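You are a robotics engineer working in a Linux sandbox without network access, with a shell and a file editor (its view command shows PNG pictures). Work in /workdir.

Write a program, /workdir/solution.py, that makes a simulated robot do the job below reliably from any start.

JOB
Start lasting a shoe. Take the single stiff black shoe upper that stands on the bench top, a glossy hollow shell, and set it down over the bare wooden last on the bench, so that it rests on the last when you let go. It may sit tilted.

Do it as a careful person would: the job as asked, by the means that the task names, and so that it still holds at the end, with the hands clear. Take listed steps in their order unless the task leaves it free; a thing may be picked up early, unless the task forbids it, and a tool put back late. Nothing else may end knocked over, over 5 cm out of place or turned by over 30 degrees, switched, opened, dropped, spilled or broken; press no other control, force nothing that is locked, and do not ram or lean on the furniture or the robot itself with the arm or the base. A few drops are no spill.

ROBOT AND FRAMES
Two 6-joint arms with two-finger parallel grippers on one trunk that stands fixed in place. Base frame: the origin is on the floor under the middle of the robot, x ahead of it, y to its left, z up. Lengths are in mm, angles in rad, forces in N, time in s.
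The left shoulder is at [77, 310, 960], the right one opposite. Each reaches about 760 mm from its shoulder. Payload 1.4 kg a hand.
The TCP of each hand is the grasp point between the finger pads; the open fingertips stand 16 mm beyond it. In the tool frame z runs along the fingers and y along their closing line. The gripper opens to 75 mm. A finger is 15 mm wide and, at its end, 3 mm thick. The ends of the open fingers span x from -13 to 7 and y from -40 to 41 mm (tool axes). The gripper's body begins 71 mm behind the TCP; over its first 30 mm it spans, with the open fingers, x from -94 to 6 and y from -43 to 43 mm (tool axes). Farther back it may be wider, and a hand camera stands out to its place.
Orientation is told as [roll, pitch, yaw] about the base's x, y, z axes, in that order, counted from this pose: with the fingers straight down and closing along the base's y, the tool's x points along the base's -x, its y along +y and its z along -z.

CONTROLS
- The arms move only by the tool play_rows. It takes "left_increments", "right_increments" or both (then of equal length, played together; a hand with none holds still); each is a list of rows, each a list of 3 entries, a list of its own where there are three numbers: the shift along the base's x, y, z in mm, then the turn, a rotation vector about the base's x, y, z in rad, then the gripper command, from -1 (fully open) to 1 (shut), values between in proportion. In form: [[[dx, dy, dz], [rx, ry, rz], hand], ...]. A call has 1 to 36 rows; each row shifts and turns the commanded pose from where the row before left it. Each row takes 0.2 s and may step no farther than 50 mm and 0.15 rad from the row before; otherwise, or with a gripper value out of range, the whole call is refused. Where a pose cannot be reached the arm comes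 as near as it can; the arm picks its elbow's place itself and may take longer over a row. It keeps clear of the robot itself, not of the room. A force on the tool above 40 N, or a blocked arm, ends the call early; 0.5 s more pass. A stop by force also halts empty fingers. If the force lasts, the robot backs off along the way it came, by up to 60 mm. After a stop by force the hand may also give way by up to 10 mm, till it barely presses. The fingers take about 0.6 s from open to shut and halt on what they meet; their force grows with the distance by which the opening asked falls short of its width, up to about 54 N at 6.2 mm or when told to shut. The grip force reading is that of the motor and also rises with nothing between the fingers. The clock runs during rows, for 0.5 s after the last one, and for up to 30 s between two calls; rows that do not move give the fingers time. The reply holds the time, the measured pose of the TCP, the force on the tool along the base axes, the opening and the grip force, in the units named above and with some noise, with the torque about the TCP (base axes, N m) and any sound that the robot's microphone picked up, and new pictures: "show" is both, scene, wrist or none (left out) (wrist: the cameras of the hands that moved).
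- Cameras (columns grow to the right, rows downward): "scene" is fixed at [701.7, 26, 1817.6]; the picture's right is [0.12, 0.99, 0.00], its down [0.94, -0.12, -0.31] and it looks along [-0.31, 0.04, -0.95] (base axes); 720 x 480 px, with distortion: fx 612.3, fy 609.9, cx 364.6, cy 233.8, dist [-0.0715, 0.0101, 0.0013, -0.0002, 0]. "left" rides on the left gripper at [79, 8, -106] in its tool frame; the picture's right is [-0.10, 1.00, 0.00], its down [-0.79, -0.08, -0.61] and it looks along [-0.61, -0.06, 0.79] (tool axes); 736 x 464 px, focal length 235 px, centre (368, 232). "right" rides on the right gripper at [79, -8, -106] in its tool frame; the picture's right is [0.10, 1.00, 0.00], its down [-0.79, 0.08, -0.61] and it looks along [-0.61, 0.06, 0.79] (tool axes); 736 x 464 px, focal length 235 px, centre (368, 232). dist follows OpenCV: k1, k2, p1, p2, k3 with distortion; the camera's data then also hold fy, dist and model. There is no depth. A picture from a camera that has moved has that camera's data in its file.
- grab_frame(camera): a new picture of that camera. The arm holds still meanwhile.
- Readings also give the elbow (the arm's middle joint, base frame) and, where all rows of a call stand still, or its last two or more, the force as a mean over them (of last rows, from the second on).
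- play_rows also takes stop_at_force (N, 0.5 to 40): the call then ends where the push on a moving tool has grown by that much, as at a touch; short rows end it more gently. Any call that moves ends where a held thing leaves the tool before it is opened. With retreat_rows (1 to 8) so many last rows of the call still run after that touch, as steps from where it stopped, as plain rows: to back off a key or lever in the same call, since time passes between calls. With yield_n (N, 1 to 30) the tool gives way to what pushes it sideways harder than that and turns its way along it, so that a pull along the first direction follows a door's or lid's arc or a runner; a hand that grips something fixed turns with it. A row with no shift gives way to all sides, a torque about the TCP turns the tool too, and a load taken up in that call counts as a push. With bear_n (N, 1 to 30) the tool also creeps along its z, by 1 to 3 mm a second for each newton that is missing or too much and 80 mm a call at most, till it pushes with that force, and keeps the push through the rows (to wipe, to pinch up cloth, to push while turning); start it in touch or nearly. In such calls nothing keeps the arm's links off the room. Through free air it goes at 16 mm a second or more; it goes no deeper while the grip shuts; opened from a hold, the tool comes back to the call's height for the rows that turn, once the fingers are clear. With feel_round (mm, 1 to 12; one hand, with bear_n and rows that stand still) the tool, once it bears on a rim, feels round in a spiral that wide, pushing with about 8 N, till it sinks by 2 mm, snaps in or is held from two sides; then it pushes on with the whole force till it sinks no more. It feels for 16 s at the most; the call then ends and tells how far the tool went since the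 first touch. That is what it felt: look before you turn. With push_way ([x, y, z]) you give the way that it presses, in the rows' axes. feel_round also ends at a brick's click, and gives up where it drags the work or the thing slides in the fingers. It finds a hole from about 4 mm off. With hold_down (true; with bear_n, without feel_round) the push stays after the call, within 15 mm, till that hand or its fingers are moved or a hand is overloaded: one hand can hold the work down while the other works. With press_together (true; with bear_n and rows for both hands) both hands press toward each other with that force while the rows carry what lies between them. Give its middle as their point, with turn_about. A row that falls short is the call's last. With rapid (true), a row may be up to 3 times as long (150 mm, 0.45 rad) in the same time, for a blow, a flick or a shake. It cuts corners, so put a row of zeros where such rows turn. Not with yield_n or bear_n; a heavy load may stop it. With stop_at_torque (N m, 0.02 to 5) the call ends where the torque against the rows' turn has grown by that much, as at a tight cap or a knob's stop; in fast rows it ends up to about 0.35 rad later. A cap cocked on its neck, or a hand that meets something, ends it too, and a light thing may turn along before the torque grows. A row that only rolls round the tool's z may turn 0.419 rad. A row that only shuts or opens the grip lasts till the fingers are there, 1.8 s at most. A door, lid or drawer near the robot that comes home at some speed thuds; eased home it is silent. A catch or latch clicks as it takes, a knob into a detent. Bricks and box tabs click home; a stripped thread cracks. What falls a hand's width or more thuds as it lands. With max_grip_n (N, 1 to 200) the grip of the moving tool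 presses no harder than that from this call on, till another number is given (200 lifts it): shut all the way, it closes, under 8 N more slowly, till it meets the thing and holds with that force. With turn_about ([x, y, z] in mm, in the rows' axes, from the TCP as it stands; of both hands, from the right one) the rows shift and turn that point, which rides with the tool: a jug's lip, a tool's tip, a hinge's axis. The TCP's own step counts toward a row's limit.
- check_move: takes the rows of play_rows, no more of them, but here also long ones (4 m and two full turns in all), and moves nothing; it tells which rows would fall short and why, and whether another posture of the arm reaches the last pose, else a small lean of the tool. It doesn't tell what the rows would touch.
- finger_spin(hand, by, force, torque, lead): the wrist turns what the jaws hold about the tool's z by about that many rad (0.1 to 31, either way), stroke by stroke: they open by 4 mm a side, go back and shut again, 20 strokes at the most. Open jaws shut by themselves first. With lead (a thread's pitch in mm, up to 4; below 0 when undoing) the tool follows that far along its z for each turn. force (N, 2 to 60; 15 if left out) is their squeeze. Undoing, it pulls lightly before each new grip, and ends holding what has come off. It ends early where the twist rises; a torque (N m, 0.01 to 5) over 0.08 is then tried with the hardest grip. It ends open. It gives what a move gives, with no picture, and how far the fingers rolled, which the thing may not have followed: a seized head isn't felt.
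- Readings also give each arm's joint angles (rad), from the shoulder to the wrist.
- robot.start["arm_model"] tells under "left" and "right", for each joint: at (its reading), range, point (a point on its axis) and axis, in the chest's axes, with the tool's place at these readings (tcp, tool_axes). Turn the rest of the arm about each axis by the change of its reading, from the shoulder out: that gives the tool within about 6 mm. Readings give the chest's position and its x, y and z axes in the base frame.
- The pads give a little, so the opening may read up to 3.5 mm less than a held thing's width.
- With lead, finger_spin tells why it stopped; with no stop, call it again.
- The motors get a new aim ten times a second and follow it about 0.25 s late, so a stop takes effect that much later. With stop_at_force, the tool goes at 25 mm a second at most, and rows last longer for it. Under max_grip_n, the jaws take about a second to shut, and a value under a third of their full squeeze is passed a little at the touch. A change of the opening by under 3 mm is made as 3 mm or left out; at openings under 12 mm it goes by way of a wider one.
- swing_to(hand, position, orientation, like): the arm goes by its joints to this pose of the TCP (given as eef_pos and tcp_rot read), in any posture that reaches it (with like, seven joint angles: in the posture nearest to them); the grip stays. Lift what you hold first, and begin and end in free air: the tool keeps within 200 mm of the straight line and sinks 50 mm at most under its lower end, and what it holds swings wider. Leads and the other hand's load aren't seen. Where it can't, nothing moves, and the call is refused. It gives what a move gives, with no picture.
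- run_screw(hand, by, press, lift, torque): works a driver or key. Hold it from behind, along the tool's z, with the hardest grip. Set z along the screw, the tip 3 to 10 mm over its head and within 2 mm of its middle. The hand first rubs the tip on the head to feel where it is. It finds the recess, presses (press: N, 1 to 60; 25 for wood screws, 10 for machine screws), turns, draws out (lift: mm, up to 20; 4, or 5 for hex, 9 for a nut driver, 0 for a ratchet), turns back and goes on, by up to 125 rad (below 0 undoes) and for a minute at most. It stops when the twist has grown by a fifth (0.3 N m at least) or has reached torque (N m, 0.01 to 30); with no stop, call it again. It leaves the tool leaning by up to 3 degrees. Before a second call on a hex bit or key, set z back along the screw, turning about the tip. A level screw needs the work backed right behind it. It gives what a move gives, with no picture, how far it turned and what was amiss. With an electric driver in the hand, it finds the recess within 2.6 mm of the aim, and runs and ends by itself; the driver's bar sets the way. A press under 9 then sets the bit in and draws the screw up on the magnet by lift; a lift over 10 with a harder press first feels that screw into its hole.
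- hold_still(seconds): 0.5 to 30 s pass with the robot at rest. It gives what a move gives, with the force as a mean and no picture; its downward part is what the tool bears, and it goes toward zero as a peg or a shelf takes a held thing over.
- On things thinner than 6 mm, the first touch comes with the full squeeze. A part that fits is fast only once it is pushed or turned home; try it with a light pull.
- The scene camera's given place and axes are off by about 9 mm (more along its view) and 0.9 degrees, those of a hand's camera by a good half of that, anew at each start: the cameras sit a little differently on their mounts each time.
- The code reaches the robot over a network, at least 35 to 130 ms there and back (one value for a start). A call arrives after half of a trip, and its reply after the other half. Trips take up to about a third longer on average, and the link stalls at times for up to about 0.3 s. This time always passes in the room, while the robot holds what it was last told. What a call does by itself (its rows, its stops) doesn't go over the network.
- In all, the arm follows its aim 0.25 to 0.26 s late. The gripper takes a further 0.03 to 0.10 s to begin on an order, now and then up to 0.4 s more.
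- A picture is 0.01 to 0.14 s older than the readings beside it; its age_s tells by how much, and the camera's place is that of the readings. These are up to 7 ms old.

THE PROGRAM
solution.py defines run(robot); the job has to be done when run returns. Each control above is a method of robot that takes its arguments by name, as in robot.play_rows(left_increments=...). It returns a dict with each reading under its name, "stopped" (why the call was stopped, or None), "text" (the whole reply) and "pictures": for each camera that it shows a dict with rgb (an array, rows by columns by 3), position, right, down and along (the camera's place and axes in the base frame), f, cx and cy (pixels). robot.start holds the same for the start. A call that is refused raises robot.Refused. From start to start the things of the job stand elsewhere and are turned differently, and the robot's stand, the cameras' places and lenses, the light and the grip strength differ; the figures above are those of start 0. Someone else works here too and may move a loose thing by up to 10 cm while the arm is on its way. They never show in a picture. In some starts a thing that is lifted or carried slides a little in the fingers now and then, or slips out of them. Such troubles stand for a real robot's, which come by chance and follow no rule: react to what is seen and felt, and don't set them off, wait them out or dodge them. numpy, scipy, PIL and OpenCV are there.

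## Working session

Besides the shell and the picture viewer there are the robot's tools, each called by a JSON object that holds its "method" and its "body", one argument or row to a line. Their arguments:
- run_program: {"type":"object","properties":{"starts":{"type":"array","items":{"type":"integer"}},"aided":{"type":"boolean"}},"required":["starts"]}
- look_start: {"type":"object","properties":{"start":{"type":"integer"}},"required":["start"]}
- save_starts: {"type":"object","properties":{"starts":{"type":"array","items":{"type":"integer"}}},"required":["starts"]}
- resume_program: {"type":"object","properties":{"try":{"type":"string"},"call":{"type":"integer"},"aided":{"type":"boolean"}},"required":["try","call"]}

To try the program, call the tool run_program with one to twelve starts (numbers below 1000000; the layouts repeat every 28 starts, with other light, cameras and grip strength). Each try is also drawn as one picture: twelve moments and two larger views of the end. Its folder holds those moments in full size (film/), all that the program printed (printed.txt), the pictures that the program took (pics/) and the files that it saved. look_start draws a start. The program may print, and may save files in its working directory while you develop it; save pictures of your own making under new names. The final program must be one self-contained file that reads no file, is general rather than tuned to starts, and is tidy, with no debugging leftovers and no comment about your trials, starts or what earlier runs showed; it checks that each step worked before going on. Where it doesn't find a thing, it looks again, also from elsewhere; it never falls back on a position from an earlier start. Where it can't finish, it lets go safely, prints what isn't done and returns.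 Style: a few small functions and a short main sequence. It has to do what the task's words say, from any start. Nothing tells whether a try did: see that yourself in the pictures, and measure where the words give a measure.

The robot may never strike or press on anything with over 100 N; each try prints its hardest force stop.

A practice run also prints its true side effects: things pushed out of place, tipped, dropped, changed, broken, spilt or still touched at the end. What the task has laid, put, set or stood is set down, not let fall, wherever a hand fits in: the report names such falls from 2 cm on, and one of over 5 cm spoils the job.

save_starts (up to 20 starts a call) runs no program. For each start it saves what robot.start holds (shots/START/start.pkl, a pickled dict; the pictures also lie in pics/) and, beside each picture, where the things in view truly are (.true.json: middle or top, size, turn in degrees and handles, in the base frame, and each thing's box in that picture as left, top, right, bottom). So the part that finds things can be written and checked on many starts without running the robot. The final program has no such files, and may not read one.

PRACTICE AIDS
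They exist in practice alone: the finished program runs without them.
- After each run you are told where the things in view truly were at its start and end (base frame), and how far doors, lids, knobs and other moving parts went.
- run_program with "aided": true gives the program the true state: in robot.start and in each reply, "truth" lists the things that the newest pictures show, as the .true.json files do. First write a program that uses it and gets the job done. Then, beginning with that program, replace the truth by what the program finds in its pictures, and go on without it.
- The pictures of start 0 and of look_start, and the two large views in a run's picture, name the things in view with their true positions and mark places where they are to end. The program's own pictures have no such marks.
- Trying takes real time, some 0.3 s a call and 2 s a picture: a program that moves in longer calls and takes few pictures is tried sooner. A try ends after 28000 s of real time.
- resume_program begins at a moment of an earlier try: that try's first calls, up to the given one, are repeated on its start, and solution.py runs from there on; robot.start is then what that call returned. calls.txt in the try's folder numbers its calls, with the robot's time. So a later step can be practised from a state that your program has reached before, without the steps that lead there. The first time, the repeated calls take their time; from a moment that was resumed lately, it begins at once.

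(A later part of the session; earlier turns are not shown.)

{"method": "run_program", "body": {
  "starts": [133,161,143,252,145,236,234,141,144,146,148,151],
  "aided": true
}}

```text
start 133: the program ran to its end; ended at 147 s after 154 calls; force stops 0; side effects: none; picture: runs/042_start133/film.png
truly, at the start (base frame, mm): stiffened upper middle [466.0, 173.0, 829.0], turned -73.0 degrees; right-foot square-toed flat last middle [446.0, -149.0, 839.0], turned 140.0 degrees; lasting margin middle [671.0, -198.0, 900.0], its own corners [[740.0, -170.0, 887.0], [622.0, -169.0, 914.0], [622.0, -222.0, 914.0], [740.0, -238.0, 887.0]], 44% lying open; lasting margin middle [671.0, -52.0, 901.0], its own corners [[740.0, -13.0, 887.0], [622.0, -28.0, 915.0], [622.0, -81.0, 916.0], [740.0, -81.0, 887.0]], 49% lying open; bench stove knob middle [650.0, 508.0, 858.0], turned to 0.0 degrees (shut 0.0, open 150.0)
truly, at the end (base frame, mm): stiffened upper middle [424.0, -137.0, 869.0], turned 143.0 degrees; right-foot square-toed flat last middle [446.0, -149.0, 839.0], turned 140.0 degrees; lasting margin middle [671.0, -198.0, 900.0], its own corners [[740.0, -170.0, 887.0], [622.0, -169.0, 914.0], [622.0, -222.0, 914.0], [740.0, -238.0, 887.0]], 44% lying open; lasting margin middle [671.0, -52.0, 901.0], its own corners [[740.0, -13.0, 887.0], [622.0, -28.0, 915.0], [622.0, -81.0, 916.0], [740.0, -81.0, 887.0]], 49% lying open; shoe on its last middle [740.0, -200.0, 853.0], turned 180.0 degrees; shoe on its last middle [740.0, -51.0, 853.0], turned -180.0 degrees; pincer handle middle [730.0, -335.0, 809.0], turned to 10.0 degrees (shut 0.0, open 42.0); pincers middle [728.0, -356.0, 809.0], turned 9.0 degrees; shoe on its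 last middle [740.0, 99.0, 853.0], turned -180.0 degrees
truly, parts that move: bench stove knob turns from 0 (shut) to 150 (open) degrees: 0 at the start, 0 to 0 on the way, 0 at the end; pincer handle turns from 0 (shut) to 42 (open) degrees: 10 at the start, 10 to 10 on the way, 10 at the end
<run_path>._Done

start 161: the program ran to its end; ended at 160 s after 167 calls; force stops 0; side effects: none; picture: runs/042_start161/film.png
truly, at the start (base frame, mm): stiffened upper middle [466.0, 173.0, 829.0], turned -73.0 degrees; right-foot square-toed flat last middle [446.0, -149.0, 839.0], turned 140.0 degrees; bench stove knob middle [650.0, 508.0, 858.0], turned to 0.0 degrees (shut 0.0, open 150.0); lasting margin middle [671.0, -52.0, 901.0], its own corners [[740.0, -13.0, 887.0], [622.0, -28.0, 915.0], [622.0, -81.0, 916.0], [740.0, -81.0, 887.0]], 49% lying open; lasting margin middle [671.0, -198.0, 900.0], its own corners [[740.0, -170.0, 887.0], [622.0, -169.0, 914.0], [622.0, -222.0, 914.0], [740.0, -238.0, 887.0]], 44% lying open
truly, at the end (base frame, mm): stiffened upper middle [427.0, -137.0, 870.0], turned 144.0 degrees; right-foot square-toed flat last middle [446.0, -149.0, 839.0], turned 140.0 degrees; lasting margin middle [671.0, -198.0, 900.0], its own corners [[740.0, -170.0, 887.0], [622.0, -169.0, 914.0], [622.0, -222.0, 914.0], [740.0, -238.0, 887.0]], 44% lying open; lasting margin middle [671.0, -52.0, 901.0], its own corners [[740.0, -13.0, 887.0], [622.0, -28.0, 915.0], [622.0, -81.0, 916.0], [740.0, -81.0, 887.0]], 49% lying open; shoe on its last middle [740.0, -200.0, 853.0], turned 180.0 degrees; shoe on its last middle [740.0, -51.0, 853.0], turned -180.0 degrees; pincer handle middle [730.0, -335.0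, 809.0], turned to 10.0 degrees (shut 0.0, open 42.0); pincers middle [728.0, -356.0, 809.0], turned 9.0 degrees; shoe on its last middle [740.0, 99.0, 853.0], turned -180.0 degrees
truly, parts that move: bench stove knob turns from 0 (shut) to 150 (open) degrees: 0 at the start, 0 to 0 on the way, 0 at the end; pincer handle turns from 0 (shut) to 42 (open) degrees: 10 at the start, 10 to 10 on the way, 10 at the end
Setback: the upper was not found
<run_path>._Done

start 143: the program ran to its end; ended at 157 s after 164 calls; force stops 0; side effects: none; picture: runs/042_start143/film.png
truly, at the start (base frame, mm): stiffened upper middle [530.0, 177.0, 829.0], turned 114.0 degrees; right-foot square-toed flat last middle [546.0, -48.0, 839.0], turned -178.0 degrees
truly, at the end (base frame, mm): stiffened upper middle [519.0, -54.0, 868.0], turned -174.0 degrees; right-foot square-toed flat last middle [546.0, -48.0, 839.0], turned -178.0 degrees; lasting margin middle [771.0, -148.0, 900.0], its own corners [[840.0, -120.0, 887.0], [722.0, -119.0, 914.0], [722.0, -172.0, 914.0], [840.0, -188.0, 887.0]], 44% lying open; lasting margin middle [771.0, -2.0, 901.0], its own corners [[840.0, 37.0, 887.0], [722.0, 22.0, 915.0], [722.0, -31.0, 916.0], [840.0, -31.0, 887.0]], 49% lying open; shoe on its last middle [840.0, -150.0, 853.0], turned 180.0 degrees; shoe on its last middle [840.0, -1.0, 853.0], turned -180.0 degrees; pincer handle middle [830.0, -285.0, 809.0], turned to 10.0 degrees (shut 0.0, open 42.0); shoe on its last middle [840.0, 149.0, 853.0], turned -180.0 degrees; pincers middle [828.0, -306.0, 809.0], turned 9.0 degrees
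truly, parts that move: bench stove knob turns from 0 (shut) to 150 (open) degrees: 0 at the start, 0 to 0 on the way, 0 at the end; pincer handle turns from 0 (shut) to 42 (open) degrees: 10 at the start, 10 to 10 on the way, 10 at the end
<run_path>._Done

start 252: the program ran to its end; ended at 77 s after 83 calls; force stops 0; side effects: none; picture: runs/042_start252/film.png
truly, at the start (base frame, mm): stiffened upper middle [503.0, 181.0, 829.0], turned 149.0 degrees; right-foot square-toed flat last middle [458.0, -217.0, 839.0], turned 107.0 degrees
truly, at the end (base frame, mm): stiffened upper middle [449.0, -194.0, 869.0], turned 108.0 degrees; right-foot square-toed flat last middle [458.0, -217.0, 839.0], turned 107.0 degrees; lasting margin middle [721.0, -198.0, 900.0], its own corners [[790.0, -170.0, 887.0], [672.0, -169.0, 914.0], [672.0, -222.0, 914.0], [790.0, -237.0, 887.0]], 44% lying open; lasting margin middle [721.0, -52.0, 901.0], its own corners [[790.0, -13.0, 887.0], [672.0, -28.0, 915.0], [672.0, -81.0, 916.0], [790.0, -80.0, 887.0]], 49% lying open; shoe on its last middle [790.0, -199.0, 853.0], turned 180.0 degrees; pincer handle middle [780.0, -335.0, 809.0], turned to 10.0 degrees (shut 0.0, open 42.0); pincers middle [778.0, -356.0, 809.0], turned 9.0 degrees; shoe on its last middle [790.0, -51.0, 853.0], turned -180.0 degrees; shoe hammer middle [825.0, -474.0, 814.0], turned -7.0 degrees; shoe on its last middle [790.0, 99.0, 853.0], turned -180.0 degrees
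truly, parts that move: bench stove knob turns from 0 (shut) to 150 (open) degrees: 0 at the start, 0 to 0 on the way, 0 at the end; pincer handle turns from 0 (shut) to 42 (open) degrees: 10 at the start, 10 to 10 on the way, 10 at the end
<run_path>._Done

start 145: the program ran to its end; ended at 85 s after 83 calls; force stops 0; side effects: none; picture: runs/042_start145/film.png
truly, at the start (base frame, mm): stiffened upper middle [458.0, 269.0, 829.0], turned -176.0 degrees; right-foot square-toed flat last middle [460.0, -139.0, 839.0], turned 73.0 degrees; lasting margin middle [671.0, -2.0, 901.0], its own corners [[740.0, 37.0, 887.0], [622.0, 22.0, 915.0], [622.0, -31.0, 916.0], [740.0, -31.0, 887.0]], 49% lying open; lasting margin middle [671.0, -148.0, 900.0], its own corners [[740.0, -120.0, 887.0], [622.0, -119.0, 914.0], [622.0, -172.0, 914.0], [740.0, -188.0, 887.0]], 44% lying open; bench stove knob middle [650.0, 558.0, 858.0], turned to 0.0 degrees (shut 0.0, open 150.0)
truly, at the end (base frame, mm): stiffened upper middle [463.0, -117.0, 870.0], turned 76.0 degrees; right-foot square-toed flat last middle [460.0, -139.0, 839.0], turned 73.0 degrees; lasting margin middle [671.0, -148.0, 900.0], its own corners [[740.0, -120.0, 887.0], [622.0, -119.0, 914.0], [622.0, -172.0, 914.0], [740.0, -188.0, 887.0]], 44% lying open; lasting margin middle [671.0, -2.0, 901.0], its own corners [[740.0, 37.0, 887.0], [622.0, 22.0, 915.0], [622.0, -31.0, 916.0], [740.0, -31.0, 887.0]], 49% lying open; shoe on its last middle [740.0, -150.0, 853.0], turned 180.0 degrees; pincer handle middle [730.0, -285.0, 809.0], turned to 10.0 degrees (shut 0.0, open 42.0); pincers middle [728.0, -306.0, 809.0], turned 9.0 degrees; shoe on its last middle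 [740.0, -1.0, 853.0], turned -180.0 degrees; shoe hammer middle [775.0, -424.0, 814.0], turned -7.0 degrees; shoe on its last middle [740.0, 149.0, 853.0], turned -180.0 degrees; flat file middle [768.0, -527.0, 807.0], turned 4.0 degrees
truly, parts that move: bench stove knob turns from 0 (shut) to 150 (open) degrees: 0 at the start, 0 to 0 on the way, 0 at the end; pincer handle turns from 0 (shut) to 42 (open) degrees: 10 at the start, 10 to 10 on the way, 10 at the end
<run_path>._Done

start 236: the program ran to its end; ended at 150 s after 149 calls; force stops 0; side effects: none; picture: runs/042_start236/film.png
truly, at the start (base frame, mm): stiffened upper middle [553.0, 145.0, 829.0], turned 77.0 degrees; right-foot square-toed flat last middle [518.0, -128.0, 839.0], turned 103.0 degrees
truly, at the end (base frame, mm): stiffened upper middle [509.0, -108.0, 870.0], turned 105.0 degrees; right-foot square-toed flat last middle [518.0, -128.0, 839.0], turned 103.0 degrees; lasting margin middle [721.0, -198.0, 900.0], its own corners [[790.0, -170.0, 887.0], [672.0, -169.0, 914.0], [672.0, -222.0, 914.0], [790.0, -238.0, 887.0]], 44% lying open; lasting margin middle [721.0, -52.0, 901.0], its own corners [[790.0, -13.0, 887.0], [672.0, -28.0, 915.0], [672.0, -81.0, 916.0], [790.0, -81.0, 887.0]], 49% lying open; shoe on its last middle [790.0, -200.0, 853.0], turned 180.0 degrees; shoe on its last middle [790.0, -51.0, 853.0], turned -180.0 degrees; pincer handle middle [780.0, -335.0, 809.0], turned to 10.0 degrees (shut 0.0, open 42.0); heel tack middle [870.0, -201.0, 902.0], slid to 0.0 (shut 0.0, open 10.0); pincers middle [778.0, -356.0, 809.0], turned 9.0 degrees; shoe on its last middle [790.0, 99.0, 853.0], turned -180.0 degrees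; shoe hammer middle [825.0, -474.0, 814.0], turned -7.0 degrees
truly, parts that move: bench stove knob turns from 0 (shut) to 150 (open) degrees: 0 at the start, 0 to 0 on the way, 0 at the end; pincer handle turns from 0 (shut) to 42 (open) degrees: 10 at the start, 10 to 10 on the way, 10 at the end; heel tack slides from 0 (shut) to 10 (open) mm: 0 at the start, 0 to 0 on the way, 0 at the end
<run_path>._Done

start 234: the program ran to its end; ended at 83 s after 94 calls; force stops 0; side effects: none; picture: runs/042_start234/film.png
truly, at the start (base frame, mm): stiffened upper middle [499.0, 238.0, 829.0], turned -120.0 degrees; right-foot square-toed flat last middle [471.0, -174.0, 839.0], turned 129.0 degrees
truly, at the end (base frame, mm): stiffened upper middle [455.0, -156.0, 869.0], turned 131.0 degrees; right-foot square-toed flat last middle [471.0, -174.0, 839.0], turned 129.0 degrees; lasting margin middle [721.0, -198.0, 900.0], its own corners [[790.0, -170.0, 887.0], [672.0, -169.0, 914.0], [672.0, -222.0, 914.0], [790.0, -238.0, 887.0]], 44% lying open; lasting margin middle [721.0, -52.0, 901.0], its own corners [[790.0, -13.0, 887.0], [672.0, -28.0, 915.0], [672.0, -81.0, 916.0], [790.0, -81.0, 887.0]], 49% lying open; shoe on its last middle [790.0, -200.0, 853.0], turned 180.0 degrees; shoe on its last middle [790.0, -51.0, 853.0], turned -180.0 degrees; pincer handle middle [780.0, -335.0, 809.0], turned to 10.0 degrees (shut 0.0, open 42.0); pincers middle [778.0, -356.0, 809.0], turned 9.0 degrees; shoe on its last middle [790.0, 99.0, 853.0], turned -180.0 degrees
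truly, parts that move: bench stove knob turns from 0 (shut) to 150 (open) degrees: 0 at the start, 0 to 0 on the way, 0 at the end; pincer handle turns from 0 (shut) to 42 (open) degrees: 10 at the start, 10 to 10 on the way, 10 at the end
<run_path>._Done

start 141: the program ran to its end; ended at 206 s after 204 calls; force stops 0; side effects: none; picture: runs/042_start141/film.png
truly, at the start (base frame, mm): stiffened upper middle [547.0, 130.0, 829.0], turned 58.0 degrees; right-foot square-toed flat last middle [563.0, -179.0, 839.0], turned -112.0 degrees
truly, at the end (base frame, mm): stiffened upper middle [557.0, -202.0, 869.0], turned -108.0 degrees; right-foot square-toed flat last middle [563.0, -179.0, 839.0], turned -112.0 degrees; lasting margin middle [771.0, -148.0, 900.0], its own corners [[840.0, -120.0, 887.0], [722.0, -119.0, 914.0], [722.0, -172.0, 914.0], [840.0, -188.0, 887.0]], 44% lying open; lasting margin middle [771.0, -2.0, 901.0], its own corners [[840.0, 37.0, 887.0], [722.0, 22.0, 915.0], [722.0, -31.0, 916.0], [840.0, -31.0, 887.0]], 49% lying open; shoe on its last middle [840.0, -150.0, 853.0], turned 180.0 degrees; pincer handle middle [830.0, -285.0, 809.0], turned to 10.0 degrees (shut 0.0, open 42.0); pincers middle [828.0, -306.0, 809.0], turned 9.0 degrees; shoe on its last middle [840.0, -1.0, 853.0], turned -180.0 degrees; shoe hammer middle [875.0, -424.0, 814.0], turned -7.0 degrees; shoe on its last middle [840.0, 149.0, 853.0], turned -180.0 degrees; flat file middle [868.0, -527.0, 807.0], turned 4.0 degrees
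truly, parts that move: pincer handle turns from 0 (shut) to 42 (open) degrees: 10 at the start, 10 to 10 on the way, 10 at the end; bench stove knob turns from 0 (shut) to 150 (open) degrees: 0 at the start, 0 to 0 on the way, 0 at the end
<run_path>._Done

start 144: the program ran to its end; ended at 69 s after 78 calls; force stops 0; side effects: none; picture: runs/042_start144/film.png
truly, at the start (base frame, mm): stiffened upper middle [491.0, 91.0, 829.0], turned 12.0 degrees; right-foot square-toed flat last middle [493.0, -157.0, 839.0], turned 35.0 degrees; lasting margin middle [721.0, -198.0, 900.0], its own corners [[790.0, -170.0, 887.0], [672.0, -169.0, 914.0], [672.0, -222.0, 914.0], [790.0, -238.0, 887.0]], 44% lying open
truly, at the end (base frame, mm): stiffened upper middle [513.0, -145.0, 869.0], turned 38.0 degrees; right-foot square-toed flat last middle [493.0, -157.0, 839.0], turned 35.0 degrees; lasting margin middle [721.0, -198.0, 900.0], its own corners [[790.0, -170.0, 887.0], [672.0, -169.0, 914.0], [672.0, -222.0, 914.0], [790.0, -238.0, 887.0]], 44% lying open; lasting margin middle [721.0, -52.0, 901.0], its own corners [[790.0, -13.0, 887.0], [672.0, -28.0, 915.0], [672.0, -81.0, 916.0], [790.0, -81.0, 887.0]], 49% lying open; shoe on its last middle [790.0, -200.0, 853.0], turned 180.0 degrees; shoe on its last middle [790.0, -51.0, 853.0], turned -180.0 degrees; pincer handle middle [780.0, -335.0, 809.0], turned to 10.0 degrees (shut 0.0, open 42.0); pincers middle [778.0, -356.0, 809.0], turned 9.0 degrees; shoe on its last middle [790.0, 99.0, 853.0], turned -180.0 degrees
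truly, parts that move: pincer handle turns from 0 (shut) to 42 (open) degrees: 10 at the start, 10 to 10 on the way, 10 at the end
<run_path>._Done

start 146: the program ran to its end; ended at 321 s after 299 calls; force stops 0; side effects: none; picture: runs/042_start146/film.png
truly, at the start (base frame, mm): stiffened upper middle [522.0, 44.0, 829.0], turned 106.0 degrees; right-foot square-toed flat last middle [482.0, -233.0, 839.0], turned -79.0 degrees; lasting margin middle [721.0, -198.0, 900.0], its own corners [[790.0, -170.0, 887.0], [672.0, -169.0, 914.0], [672.0, -222.0, 914.0], [790.0, -238.0, 887.0]], 44% lying open
truly, at the end (base frame, mm): stiffened upper middle [484.0, -254.0, 870.0], turned -76.0 degrees; right-foot square-toed flat last middle [482.0, -233.0, 839.0], turned -79.0 degrees; lasting margin middle [721.0, -198.0, 900.0], its own corners [[790.0, -170.0, 887.0], [672.0, -169.0, 914.0], [672.0, -222.0, 914.0], [790.0, -238.0, 887.0]], 44% lying open; lasting margin middle [721.0, -52.0, 900.0], its own corners [[790.0, -13.0, 887.0], [672.0, -29.0, 915.0], [673.0, -79.0, 916.0], [790.0, -81.0, 887.0]], 53% lying open; shoe on its last middle [790.0, -200.0, 853.0], turned 180.0 degrees; pincer handle middle [780.0, -335.0, 809.0], turned to 10.0 degrees (shut 0.0, open 42.0); pincers middle [778.0, -356.0, 809.0], turned 9.0 degrees; shoe on its last middle [790.0, -51.0, 853.0], turned -180.0 degrees; shoe on its last middle [790.0, 99.0, 853.0], turned -180.0 degrees; shoe hammer middle [825.0, -474.0, 814.0], turned -7.0 degrees
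truly, parts that move: pincer handle turns from 0 (shut) to 42 (open) degrees: 10 at the start, 10 to 10 on the way, 10 at the end
Setback: the upper was not found
<run_path>._Done

start 148: the program ran to its end; ended at 146 s after 147 calls; force stops 0; side effects: upper stack is still touched; picture: runs/042_start148/film.png
truly, at the start (base frame, mm): stiffened upper middle [514.0, 211.0, 829.0], turned 126.0 degrees; right-foot square-toed flat last middle [508.0, -149.0, 839.0], turned -131.0 degrees
truly, at the end (base frame, mm): stiffened upper middle [510.0, -183.0, 863.0], turned -128.0 degrees; right-foot square-toed flat last middle [508.0, -149.0, 839.0], turned -130.0 degrees; lasting margin middle [721.0, -198.0, 900.0], its own corners [[790.0, -170.0, 887.0], [672.0, -169.0, 914.0], [672.0, -222.0, 914.0], [790.0, -238.0, 887.0]], 44% lying open; lasting margin middle [721.0, -52.0, 901.0], its own corners [[790.0, -13.0, 887.0], [672.0, -28.0, 915.0], [672.0, -81.0, 916.0], [790.0, -81.0, 887.0]], 49% lying open; shoe on its last middle [790.0, -200.0, 853.0], turned 180.0 degrees; shoe on its last middle [790.0, -51.0, 853.0], turned -180.0 degrees; pincer handle middle [780.0, -335.0, 809.0], turned to 10.0 degrees (shut 0.0, open 42.0); pincers middle [778.0, -356.0, 809.0], turned 9.0 degrees; shoe on its last middle [790.0, 99.0, 853.0], turned -180.0 degrees; shoe hammer middle [825.0, -474.0, 814.0], turned -7.0 degrees
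truly, parts that move: bench stove knob turns from 0 (shut) to 150 (open) degrees: 0 at the start, 0 to 0 on the way, 0 at the end; pincer handle turns from 0 (shut) to 42 (open) degrees: 10 at the start, 10 to 10 on the way, 10 at the end
<run_path>._Done

start 151: the program ran to its end; ended at 133 s after 139 calls; force stops 0; side effects: none; picture: runs/042_start151/film.png
truly, at the start (base frame, mm): stiffened upper middle [500.0, 160.0, 829.0], turned 12.0 degrees; right-foot square-toed flat last middle [526.0, -158.0, 839.0], turned -142.0 degrees; lasting margin middle [721.0, -148.0, 900.0], its own corners [[790.0, -120.0, 887.0], [672.0, -119.0, 914.0], [672.0, -172.0, 914.0], [790.0, -188.0, 887.0]], 44% lying open
truly, at the end (base frame, mm): stiffened upper middle [509.0, -172.0, 870.0], turned -138.0 degrees; right-foot square-toed flat last middle [526.0, -158.0, 839.0], turned -142.0 degrees; lasting margin middle [721.0, -148.0, 900.0], its own corners [[790.0, -120.0, 887.0], [672.0, -119.0, 914.0], [672.0, -172.0, 914.0], [790.0, -188.0, 887.0]], 44% lying open; lasting margin middle [721.0, -2.0, 901.0], its own corners [[790.0, 37.0, 887.0], [672.0, 22.0, 915.0], [672.0, -31.0, 916.0], [790.0, -31.0, 887.0]], 49% lying open; shoe on its last middle [790.0, -150.0, 853.0], turned 180.0 degrees; pincer handle middle [780.0, -285.0, 809.0], turned to 10.0 degrees (shut 0.0, open 42.0); pincers middle [778.0, -306.0, 809.0], turned 9.0 degrees; shoe on its last middle [790.0, -1.0, 853.0], turned -180.0 degrees; shoe hammer middle [825.0, -424.0, 814.0], turned -7.0 degrees; shoe on its last middle [790.0, 149.0, 853.0], turned -180.0 degrees; flat file middle [818.0, -527.0, 807.0], turned 4.0 degrees
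truly, parts that move: bench stove knob turns from 0 (shut) to 150 (open) degrees: 0 at the start, 0 to 0 on the way, 0 at the end; pincer handle turns from 0 (shut) to 42 (open) degrees: 10 at the start, 10 to 10 on the way, 10 at the end
<run_path>._Done
```

{"method": "run_program", "body": {
  "starts": [153,155,156,157,159,149,147,160,162,163,165,167],
  "aided": true
}}

```text
start 153: the program ran to its end; ended at 143 s after 142 calls; force stops 0; side effects: upper stack is still touched; picture: runs/043_start153/film.png
truly, at the start (base frame, mm): stiffened upper middle [499.0, 121.0, 829.0], turned -131.0 degrees; right-foot square-toed flat last middle [501.0, -200.0, 839.0], turned -4.0 degrees
truly, at the end (base frame, mm): stiffened upper middle [523.0, -211.0, 868.0], turned 0.0 degrees; right-foot square-toed flat last middle [501.0, -200.0, 839.0], turned -4.0 degrees; lasting margin middle [721.0, -148.0, 900.0], its own corners [[790.0, -120.0, 887.0], [672.0, -119.0, 914.0], [672.0, -172.0, 914.0], [790.0, -188.0, 887.0]], 44% lying open; lasting margin middle [721.0, -2.0, 901.0], its own corners [[790.0, 37.0, 887.0], [672.0, 22.0, 915.0], [672.0, -31.0, 916.0], [790.0, -31.0, 887.0]], 49% lying open; shoe on its last middle [790.0, -150.0, 853.0], turned 180.0 degrees; pincer handle middle [780.0, -285.0, 809.0], turned to 10.0 degrees (shut 0.0, open 42.0); pincers middle [778.0, -306.0, 809.0], turned 9.0 degrees; shoe on its last middle [790.0, -1.0, 853.0], turned -180.0 degrees; shoe hammer middle [825.0, -424.0, 814.0], turned -7.0 degrees; shoe on its last middle [790.0, 149.0, 853.0], turned -180.0 degrees
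truly, parts that move: bench stove knob turns from 0 (shut) to 150 (open) degrees: 0 at the start, 0 to 0 on the way, 0 at the end; pincer handle turns from 0 (shut) to 42 (open) degrees: 10 at the start, 10 to 10 on the way, 10 at the end
<run_path>._Done

start 155: the program ran to its end; ended at 141 s after 138 calls; force stops 0; side effects: none; picture: runs/043_start155/film.png
truly, at the start (base frame, mm): stiffened upper middle [452.0, 156.0, 829.0], turned 121.0 degrees; right-foot square-toed flat last middle [443.0, -204.0, 839.0], turned -97.0 degrees; lasting margin middle [671.0, -148.0, 900.0], its own corners [[740.0, -120.0, 887.0], [622.0, -119.0, 914.0], [622.0, -172.0, 914.0], [740.0, -188.0, 887.0]], 44% lying open; lasting margin middle [671.0, -2.0, 901.0], its own corners [[740.0, 37.0, 887.0], [622.0, 22.0, 915.0], [622.0, -31.0, 916.0], [740.0, -31.0, 887.0]], 49% lying open; bench stove knob middle [650.0, 558.0, 858.0], turned to 0.0 degrees (shut 0.0, open 150.0)
truly, at the end (base frame, mm): stiffened upper middle [443.0, -228.0, 869.0], turned -94.0 degrees; right-foot square-toed flat last middle [443.0, -204.0, 839.0], turned -97.0 degrees; lasting margin middle [671.0, -148.0, 900.0], its own corners [[740.0, -120.0, 887.0], [622.0, -119.0, 914.0], [622.0, -172.0, 914.0], [740.0, -188.0, 887.0]], 44% lying open; lasting margin middle [671.0, -2.0, 901.0], its own corners [[740.0, 37.0, 887.0], [622.0, 22.0, 915.0], [622.0, -31.0, 916.0], [740.0, -31.0, 887.0]], 49% lying open; shoe on its last middle [740.0, -150.0, 853.0], turned 180.0 degrees; pincer handle middle [730.0, -285.0, 809.0], turned to 10.0 degrees (shut 0.0, open 42.0); pincers middle [728.0, -306.0, 809.0], turned 9.0 degrees; shoe on its last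 middle [740.0, -1.0, 853.0], turned -180.0 degrees; shoe hammer middle [775.0, -424.0, 814.0], turned -7.0 degrees; flat file middle [768.0, -527.0, 807.0], turned 4.0 degrees; shoe on its last middle [740.0, 149.0, 853.0], turned -180.0 degrees
truly, parts that move: bench stove knob turns from 0 (shut) to 150 (open) degrees: 0 at the start, 0 to 0 on the way, 0 at the end; pincer handle turns from 0 (shut) to 42 (open) degrees: 10 at the start, 10 to 10 on the way, 10 at the end
<run_path>._Done

start 156: the program ran to its end; ended at 222 s after 211 calls; force stops 0; side effects: none; picture: runs/043_start156/film.png
truly, at the start (base frame, mm): stiffened upper middle [560.0, 295.0, 829.0], turned 96.0 degrees; right-foot square-toed flat last middle [482.0, -158.0, 839.0], turned -150.0 degrees
truly, at the end (base frame, mm): stiffened upper middle [462.0, -173.0, 869.0], turned -146.0 degrees; right-foot square-toed flat last middle [482.0, -158.0, 839.0], turned -150.0 degrees; lasting margin middle [721.0, -148.0, 900.0], its own corners [[790.0, -120.0, 887.0], [672.0, -119.0, 914.0], [672.0, -172.0, 914.0], [790.0, -187.0, 887.0]], 44% lying open; lasting margin middle [721.0, -2.0, 901.0], its own corners [[790.0, 37.0, 887.0], [672.0, 22.0, 915.0], [672.0, -31.0, 916.0], [790.0, -30.0, 887.0]], 49% lying open; shoe on its last middle [790.0, -149.0, 853.0], turned 180.0 degrees; pincer handle middle [780.0, -285.0, 809.0], turned to 10.0 degrees (shut 0.0, open 42.0); pincers middle [778.0, -306.0, 809.0], turned 9.0 degrees; shoe on its last middle [790.0, -1.0, 853.0], turned -180.0 degrees; shoe hammer middle [825.0, -424.0, 814.0], turned -7.0 degrees; shoe on its last middle [790.0, 149.0, 853.0], turned -180.0 degrees
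truly, parts that move: bench stove knob turns from 0 (shut) to 150 (open) degrees: 0 at the start, 0 to 0 on the way, 0 at the end; pincer handle turns from 0 (shut) to 42 (open) degrees: 10 at the start, 10 to 10 on the way, 10 at the end
<run_path>._Done

start 157: the program ran to its end; ended at 75 s after 78 calls; force stops 0; side effects: none; picture: runs/043_start157/film.png
truly, at the start (base frame, mm): stiffened upper middle [465.0, 171.0, 829.0], turned -16.0 degrees; right-foot square-toed flat last middle [447.0, -105.0, 839.0], turned -22.0 degrees; lasting margin middle [671.0, -2.0, 901.0], its own corners [[740.0, 37.0, 887.0], [622.0, 22.0, 915.0], [622.0, -31.0, 916.0], [740.0, -31.0, 887.0]], 49% lying open; lasting margin middle [671.0, -148.0, 900.0], its own corners [[740.0, -120.0, 887.0], [622.0, -119.0, 914.0], [622.0, -172.0, 914.0], [740.0, -188.0, 887.0]], 44% lying open; bench stove knob middle [650.0, 558.0, 858.0], turned to 0.0 degrees (shut 0.0, open 150.0)
truly, at the end (base frame, mm): stiffened upper middle [464.0, -108.0, 870.0], turned -18.0 degrees; right-foot square-toed flat last middle [447.0, -105.0, 839.0], turned -22.0 degrees; lasting margin middle [671.0, -148.0, 900.0], its own corners [[740.0, -120.0, 887.0], [622.0, -119.0, 914.0], [622.0, -172.0, 914.0], [740.0, -188.0, 887.0]], 44% lying open; lasting margin middle [671.0, -2.0, 901.0], its own corners [[740.0, 37.0, 887.0], [622.0, 22.0, 915.0], [622.0, -31.0, 916.0], [740.0, -31.0, 887.0]], 49% lying open; shoe on its last middle [740.0, -150.0, 853.0], turned 180.0 degrees; shoe on its last middle [740.0, -1.0, 853.0], turned -180.0 degrees; pincer handle middle [730.0, -285.0, 809.0], turned to 10.0 degrees (shut 0.0, open 42.0); pincers middle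 [728.0, -306.0, 809.0], turned 9.0 degrees; shoe on its last middle [740.0, 149.0, 853.0], turned -180.0 degrees
truly, parts that move: bench stove knob turns from 0 (shut) to 150 (open) degrees: 0 at the start, 0 to 0 on the way, 0 at the end; pincer handle turns from 0 (shut) to 42 (open) degrees: 10 at the start, 10 to 10 on the way, 10 at the end
<run_path>._Done

start 159: the program ran to its end; ended at 147 s after 158 calls; force stops 0; side effects: none; picture: runs/043_start159/film.png
truly, at the start (base frame, mm): stiffened upper middle [514.0, 255.0, 829.0], turned -170.0 degrees; right-foot square-toed flat last middle [470.0, -165.0, 839.0], turned -101.0 degrees
truly, at the end (base frame, mm): stiffened upper middle [467.0, -187.0, 870.0], turned -99.0 degrees; right-foot square-toed flat last middle [470.0, -165.0, 839.0], turned -101.0 degrees; lasting margin middle [721.0, -148.0, 900.0], its own corners [[790.0, -120.0, 887.0], [672.0, -119.0, 914.0], [672.0, -172.0, 914.0], [790.0, -188.0, 887.0]], 44% lying open; lasting margin middle [721.0, -2.0, 901.0], its own corners [[790.0, 37.0, 887.0], [672.0, 22.0, 915.0], [672.0, -31.0, 916.0], [790.0, -31.0, 887.0]], 49% lying open; shoe on its last middle [790.0, -150.0, 853.0], turned 180.0 degrees; pincer handle middle [780.0, -285.0, 809.0], turned to 10.0 degrees (shut 0.0, open 42.0); pincers middle [778.0, -306.0, 809.0], turned 9.0 degrees; shoe on its last middle [790.0, -1.0, 853.0], turned -180.0 degrees; shoe hammer middle [825.0, -424.0, 814.0], turned -7.0 degrees; shoe on its last middle [790.0, 149.0, 853.0], turned -180.0 degrees
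truly, parts that move: bench stove knob turns from 0 (shut) to 150 (open) degrees: 0 at the start, 0 to 0 on the way, 0 at the end; pincer handle turns from 0 (shut) to 42 (open) degrees: 10 at the start, 10 to 10 on the way, 10 at the end
<run_path>._Done

start 149: the program ran to its end; ended at 137 s after 140 calls; force stops 0; side effects: upper stack is still touched; upper stack does not stay where it was left; picture: runs/043_start149/film.png
truly, at the start (base frame, mm): stiffened upper middle [552.0, 44.0, 829.0], turned -107.0 degrees; right-foot square-toed flat last middle [546.0, -302.0, 839.0], turned 42.0 degrees
truly, at the end (base frame, mm): stiffened upper middle [555.0, -274.0, 867.0], turned 44.0 degrees; right-foot square-toed flat last middle [546.0, -302.0, 839.0], turned 42.0 degrees; lasting margin middle [771.0, -248.0, 900.0], its own corners [[840.0, -220.0, 887.0], [722.0, -219.0, 914.0], [722.0, -272.0, 914.0], [840.0, -288.0, 887.0]], 44% lying open; pincer handle middle [830.0, -385.0, 809.0], turned to 10.0 degrees (shut 0.0, open 42.0); pincers middle [828.0, -406.0, 809.0], turned 9.0 degrees; shoe on its last middle [840.0, -250.0, 853.0], turned 180.0 degrees; lasting margin middle [771.0, -102.0, 901.0], its own corners [[840.0, -63.0, 887.0], [722.0, -78.0, 915.0], [722.0, -131.0, 916.0], [840.0, -131.0, 887.0]], 49% lying open; shoe hammer middle [875.0, -524.0, 814.0], turned -7.0 degrees; shoe on its last middle [840.0, -101.0, 853.0], turned -180.0 degrees; flat file middle [868.0, -627.0, 807.0], turned 4.0 degrees
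truly, parts that move: bench stove knob turns from 0 (shut) to 150 (open) degrees: 0 at the start, 0 to 0 on the way, 0 at the end; pincer handle turns from 0 (shut) to 42 (open) degrees: 10 at the start, 10 to 10 on the way, 10 at the end
<run_path>._Done

start 147: the program ran to its end; ended at 219 s after 150 calls; force stops 0; side effects: none; picture: runs/043_start147/film.png
truly, at the start (base frame, mm): stiffened upper middle [557.0, 26.0, 829.0], turned 97.0 degrees; right-foot square-toed flat last middle [528.0, -277.0, 839.0], turned 138.0 degrees
truly, at the end (base frame, mm): stiffened upper middle [505.0, -263.0, 868.0], turned 141.0 degrees; right-foot square-toed flat last middle [528.0, -277.0, 839.0], turned 138.0 degrees; lasting margin middle [771.0, -198.0, 900.0], its own corners [[840.0, -170.0, 887.0], [722.0, -169.0, 914.0], [722.0, -222.0, 914.0], [840.0, -238.0, 887.0]], 44% lying open; lasting margin middle [771.0, -52.0, 901.0], its own corners [[840.0, -13.0, 887.0], [722.0, -28.0, 915.0], [722.0, -81.0, 916.0], [840.0, -81.0, 887.0]], 49% lying open; shoe on its last middle [840.0, -200.0, 853.0], turned 180.0 degrees; pincer handle middle [830.0, -335.0, 809.0], turned to 10.0 degrees (shut 0.0, open 42.0); pincers middle [828.0, -356.0, 809.0], turned 9.0 degrees; shoe on its last middle [840.0, -51.0, 853.0], turned -180.0 degrees; shoe hammer middle [875.0, -474.0, 814.0], turned -7.0 degrees; flat file middle [868.0, -577.0, 807.0], turned 4.0 degrees
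truly, parts that move: pincer handle turns from 0 (shut) to 42 (open) degrees: 10 at the start, 10 to 10 on the way, 10 at the end
<run_path>._Done

start 160: the program ran to its end; ended at 133 s after 141 calls; force stops 0; side effects: none; picture: runs/043_start160/film.png
truly, at the start (base frame, mm): stiffened upper middle [521.0, 30.0, 829.0], turned -178.0 degrees; right-foot square-toed flat last middle [442.0, -287.0, 839.0], turned 80.0 degrees; lasting margin middle [721.0, -248.0, 900.0], its own corners [[790.0, -220.0, 887.0], [672.0, -219.0, 914.0], [672.0, -272.0, 914.0], [790.0, -288.0, 887.0]], 44% lying open; bench stove knob middle [700.0, 458.0, 858.0], turned to 0.0 degrees (shut 0.0, open 150.0); lasting margin middle [721.0, -102.0, 901.0], its own corners [[790.0, -63.0, 887.0], [672.0, -78.0, 915.0], [672.0, -131.0, 916.0], [790.0, -131.0, 887.0]], 49% lying open
truly, at the end (base frame, mm): stiffened upper middle [438.0, -262.0, 869.0], turned 82.0 degrees; right-foot square-toed flat last middle [442.0, -287.0, 839.0], turned 80.0 degrees; lasting margin middle [721.0, -248.0, 900.0], its own corners [[790.0, -220.0, 887.0], [672.0, -219.0, 914.0], [672.0, -272.0, 914.0], [790.0, -288.0, 887.0]], 44% lying open; lasting margin middle [721.0, -102.0, 901.0], its own corners [[790.0, -63.0, 887.0], [672.0, -78.0, 915.0], [672.0, -131.0, 916.0], [790.0, -131.0, 887.0]], 49% lying open; pincer handle middle [780.0, -385.0, 809.0], turned to 10.0 degrees (shut 0.0, open 42.0); shoe on its last middle [790.0, -250.0, 853.0], turned 180.0 degrees; pincers middle [778.0, -406.0, 809.0], turned 9.0 degrees; shoe on its last middle [790.0, -101.0, 853.0], turned -180.0 degrees; shoe hammer middle [825.0, -524.0, 814.0], turned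 -7.0 degrees; flat file middle [818.0, -627.0, 807.0], turned 4.0 degrees
truly, parts that move: bench stove knob turns from 0 (shut) to 150 (open) degrees: 0 at the start, 0 to 0 on the way, 0 at the end; pincer handle turns from 0 (shut) to 42 (open) degrees: 10 at the start, 10 to 10 on the way, 10 at the end; heel tack slides from 0 (shut) to 10 (open) mm: 0 at the start, 0 to 0 on the way, 0 at the end
<run_path>._Done

start 162: the program ran to its end; ended at 185 s after 190 calls; force stops 0; side effects: none; picture: runs/043_start162/film.png
truly, at the start (base frame, mm): stiffened upper middle [523.0, 44.0, 829.0], turned 58.0 degrees; right-foot square-toed flat last middle [541.0, -248.0, 839.0], turned 135.0 degrees
truly, at the end (base frame, mm): stiffened upper middle [523.0, -232.0, 869.0], turned 136.0 degrees; right-foot square-toed flat last middle [541.0, -248.0, 839.0], turned 135.0 degrees; lasting margin middle [721.0, -198.0, 900.0], its own corners [[790.0, -170.0, 887.0], [672.0, -169.0, 914.0], [672.0, -222.0, 914.0], [790.0, -238.0, 887.0]], 44% lying open; shoe on its last middle [790.0, -200.0, 853.0], turned 180.0 degrees; lasting margin middle [721.0, -52.0, 901.0], its own corners [[790.0, -13.0, 887.0], [672.0, -28.0, 915.0], [672.0, -81.0, 916.0], [790.0, -81.0, 887.0]], 49% lying open; pincer handle middle [780.0, -335.0, 809.0], turned to 10.0 degrees (shut 0.0, open 42.0); pincers middle [778.0, -356.0, 809.0], turned 9.0 degrees; shoe on its last middle [790.0, -51.0, 853.0], turned -180.0 degrees; shoe hammer middle [825.0, -474.0, 814.0], turned -7.0 degrees; shoe on its last middle [790.0, 99.0, 853.0], turned -180.0 degrees; flat file middle [818.0, -577.0, 807.0], turned 4.0 degrees; tack dish middle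 [1010.0, -290.0, 813.0], turned -90.0 degrees
truly, parts that move: pincer handle turns from 0 (shut) to 42 (open) degrees: 10 at the start, 10 to 10 on the way, 10 at the end
<run_path>._Done

start 163: the program ran to its end; ended at 128 s after 138 calls; force stops 0; side effects: none; picture: runs/043_start163/film.png
truly, at the start (base frame, mm): stiffened upper middle [554.0, 216.0, 829.0], turned 93.0 degrees; right-foot square-toed flat last middle [528.0, -112.0, 839.0], turned 159.0 degrees
truly, at the end (base frame, mm): stiffened upper middle [504.0, -107.0, 869.0], turned 162.0 degrees; right-foot square-toed flat last middle [528.0, -112.0, 839.0], turned 159.0 degrees; lasting margin middle [721.0, -148.0, 900.0], its own corners [[790.0, -120.0, 887.0], [672.0, -119.0, 914.0], [672.0, -172.0, 914.0], [790.0, -187.0, 887.0]], 44% lying open; lasting margin middle [721.0, -2.0, 901.0], its own corners [[790.0, 37.0, 887.0], [672.0, 22.0, 915.0], [672.0, -31.0, 916.0], [790.0, -30.0, 887.0]], 49% lying open; shoe on its last middle [790.0, -149.0, 853.0], turned 180.0 degrees; pincer handle middle [780.0, -285.0, 809.0], turned to 10.0 degrees (shut 0.0, open 42.0); shoe on its last middle [790.0, -1.0, 853.0], turned -180.0 degrees; pincers middle [778.0, -306.0, 809.0], turned 9.0 degrees; shoe on its last middle [790.0, 149.0, 853.0], turned -180.0 degrees; shoe hammer middle [825.0, -424.0, 814.0], turned -7.0 degrees
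truly, parts that move: bench stove knob turns from 0 (shut) to 150 (open) degrees: 0 at the start, 0 to 0 on the way, 0 at the end; pincer handle turns from 0 (shut) to 42 (open) degrees: 10 at the start, 10 to 10 on the way, 10 at the end
<run_path>._Done

start 165: the program ran to its end; ended at 134 s after 127 calls; force stops 0; side effects: upper stack is still touched; picture: runs/043_start165/film.png
truly, at the start (base frame, mm): stiffened upper middle [471.0, 72.0, 829.0], turned 86.0 degrees; right-foot square-toed flat last middle [506.0, -235.0, 839.0], turned -13.0 degrees; lasting margin middle [721.0, -148.0, 900.0], its own corners [[790.0, -120.0, 887.0], [672.0, -119.0, 914.0], [672.0, -172.0, 914.0], [790.0, -188.0, 887.0]], 44% lying open
truly, at the end (base frame, mm): stiffened upper middle [527.0, -248.0, 867.0], turned -9.0 degrees; right-foot square-toed flat last middle [506.0, -235.0, 839.0], turned -13.0 degrees; lasting margin middle [721.0, -148.0, 900.0], its own corners [[790.0, -120.0, 887.0], [672.0, -119.0, 914.0], [672.0, -172.0, 914.0], [790.0, -188.0, 887.0]], 44% lying open; pincer handle middle [780.0, -285.0, 809.0], turned to 10.0 degrees (shut 0.0, open 42.0); lasting margin middle [721.0, -2.0, 901.0], its own corners [[790.0, 37.0, 887.0], [672.0, 22.0, 915.0], [672.0, -31.0, 916.0], [790.0, -31.0, 887.0]], 49% lying open; shoe on its last middle [790.0, -150.0, 853.0], turned 180.0 degrees; pincers middle [778.0, -306.0, 809.0], turned 9.0 degrees; shoe on its last middle [790.0, -1.0, 853.0], turned -180.0 degrees; shoe hammer middle [825.0, -424.0, 814.0], turned -7.0 degrees; flat file middle [818.0, -527.0, 807.0], turned 4.0 degrees
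truly, parts that move: pincer handle turns from 0 (shut) to 42 (open) degrees: 10 at the start, 10 to 10 on the way, 10 at the end
<run_path>._Done

start 167: the program ran to its end; ended at 130 s after 134 calls; force stops 0; side effects: none; picture: runs/043_start167/film.png
truly, at the start (base frame, mm): stiffened upper middle [565.0, 144.0, 829.0], turned -92.0 degrees; right-foot square-toed flat last middle [493.0, -175.0, 839.0], turned -155.0 degrees
truly, at the end (base frame, mm): stiffened upper middle [473.0, -193.0, 868.0], turned -151.0 degrees; right-foot square-toed flat last middle [493.0, -175.0, 839.0], turned -155.0 degrees; lasting margin middle [721.0, -198.0, 900.0], its own corners [[790.0, -170.0, 887.0], [672.0, -169.0, 914.0], [672.0, -222.0, 914.0], [790.0, -237.0, 887.0]], 44% lying open; lasting margin middle [721.0, -52.0, 901.0], its own corners [[790.0, -13.0, 887.0], [672.0, -28.0, 915.0], [672.0, -81.0, 916.0], [790.0, -80.0, 887.0]], 49% lying open; shoe on its last middle [790.0, -199.0, 853.0], turned 180.0 degrees; pincer handle middle [780.0, -335.0, 809.0], turned to 10.0 degrees (shut 0.0, open 42.0); shoe on its last middle [790.0, -51.0, 853.0], turned -180.0 degrees; pincers middle [778.0, -356.0, 809.0], turned 9.0 degrees; shoe on its last middle [790.0, 99.0, 853.0], turned -180.0 degrees; shoe hammer middle [825.0, -474.0, 814.0], turned -7.0 degrees
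truly, parts that move: bench stove knob turns from 0 (shut) to 150 (open) degrees: 0 at the start, 0 to 0 on the way, 0 at the end; pincer handle turns from 0 (shut) to 42 (open) degrees: 10 at the start, 10 to 10 on the way, 10 at the end
<run_path>._Done
```

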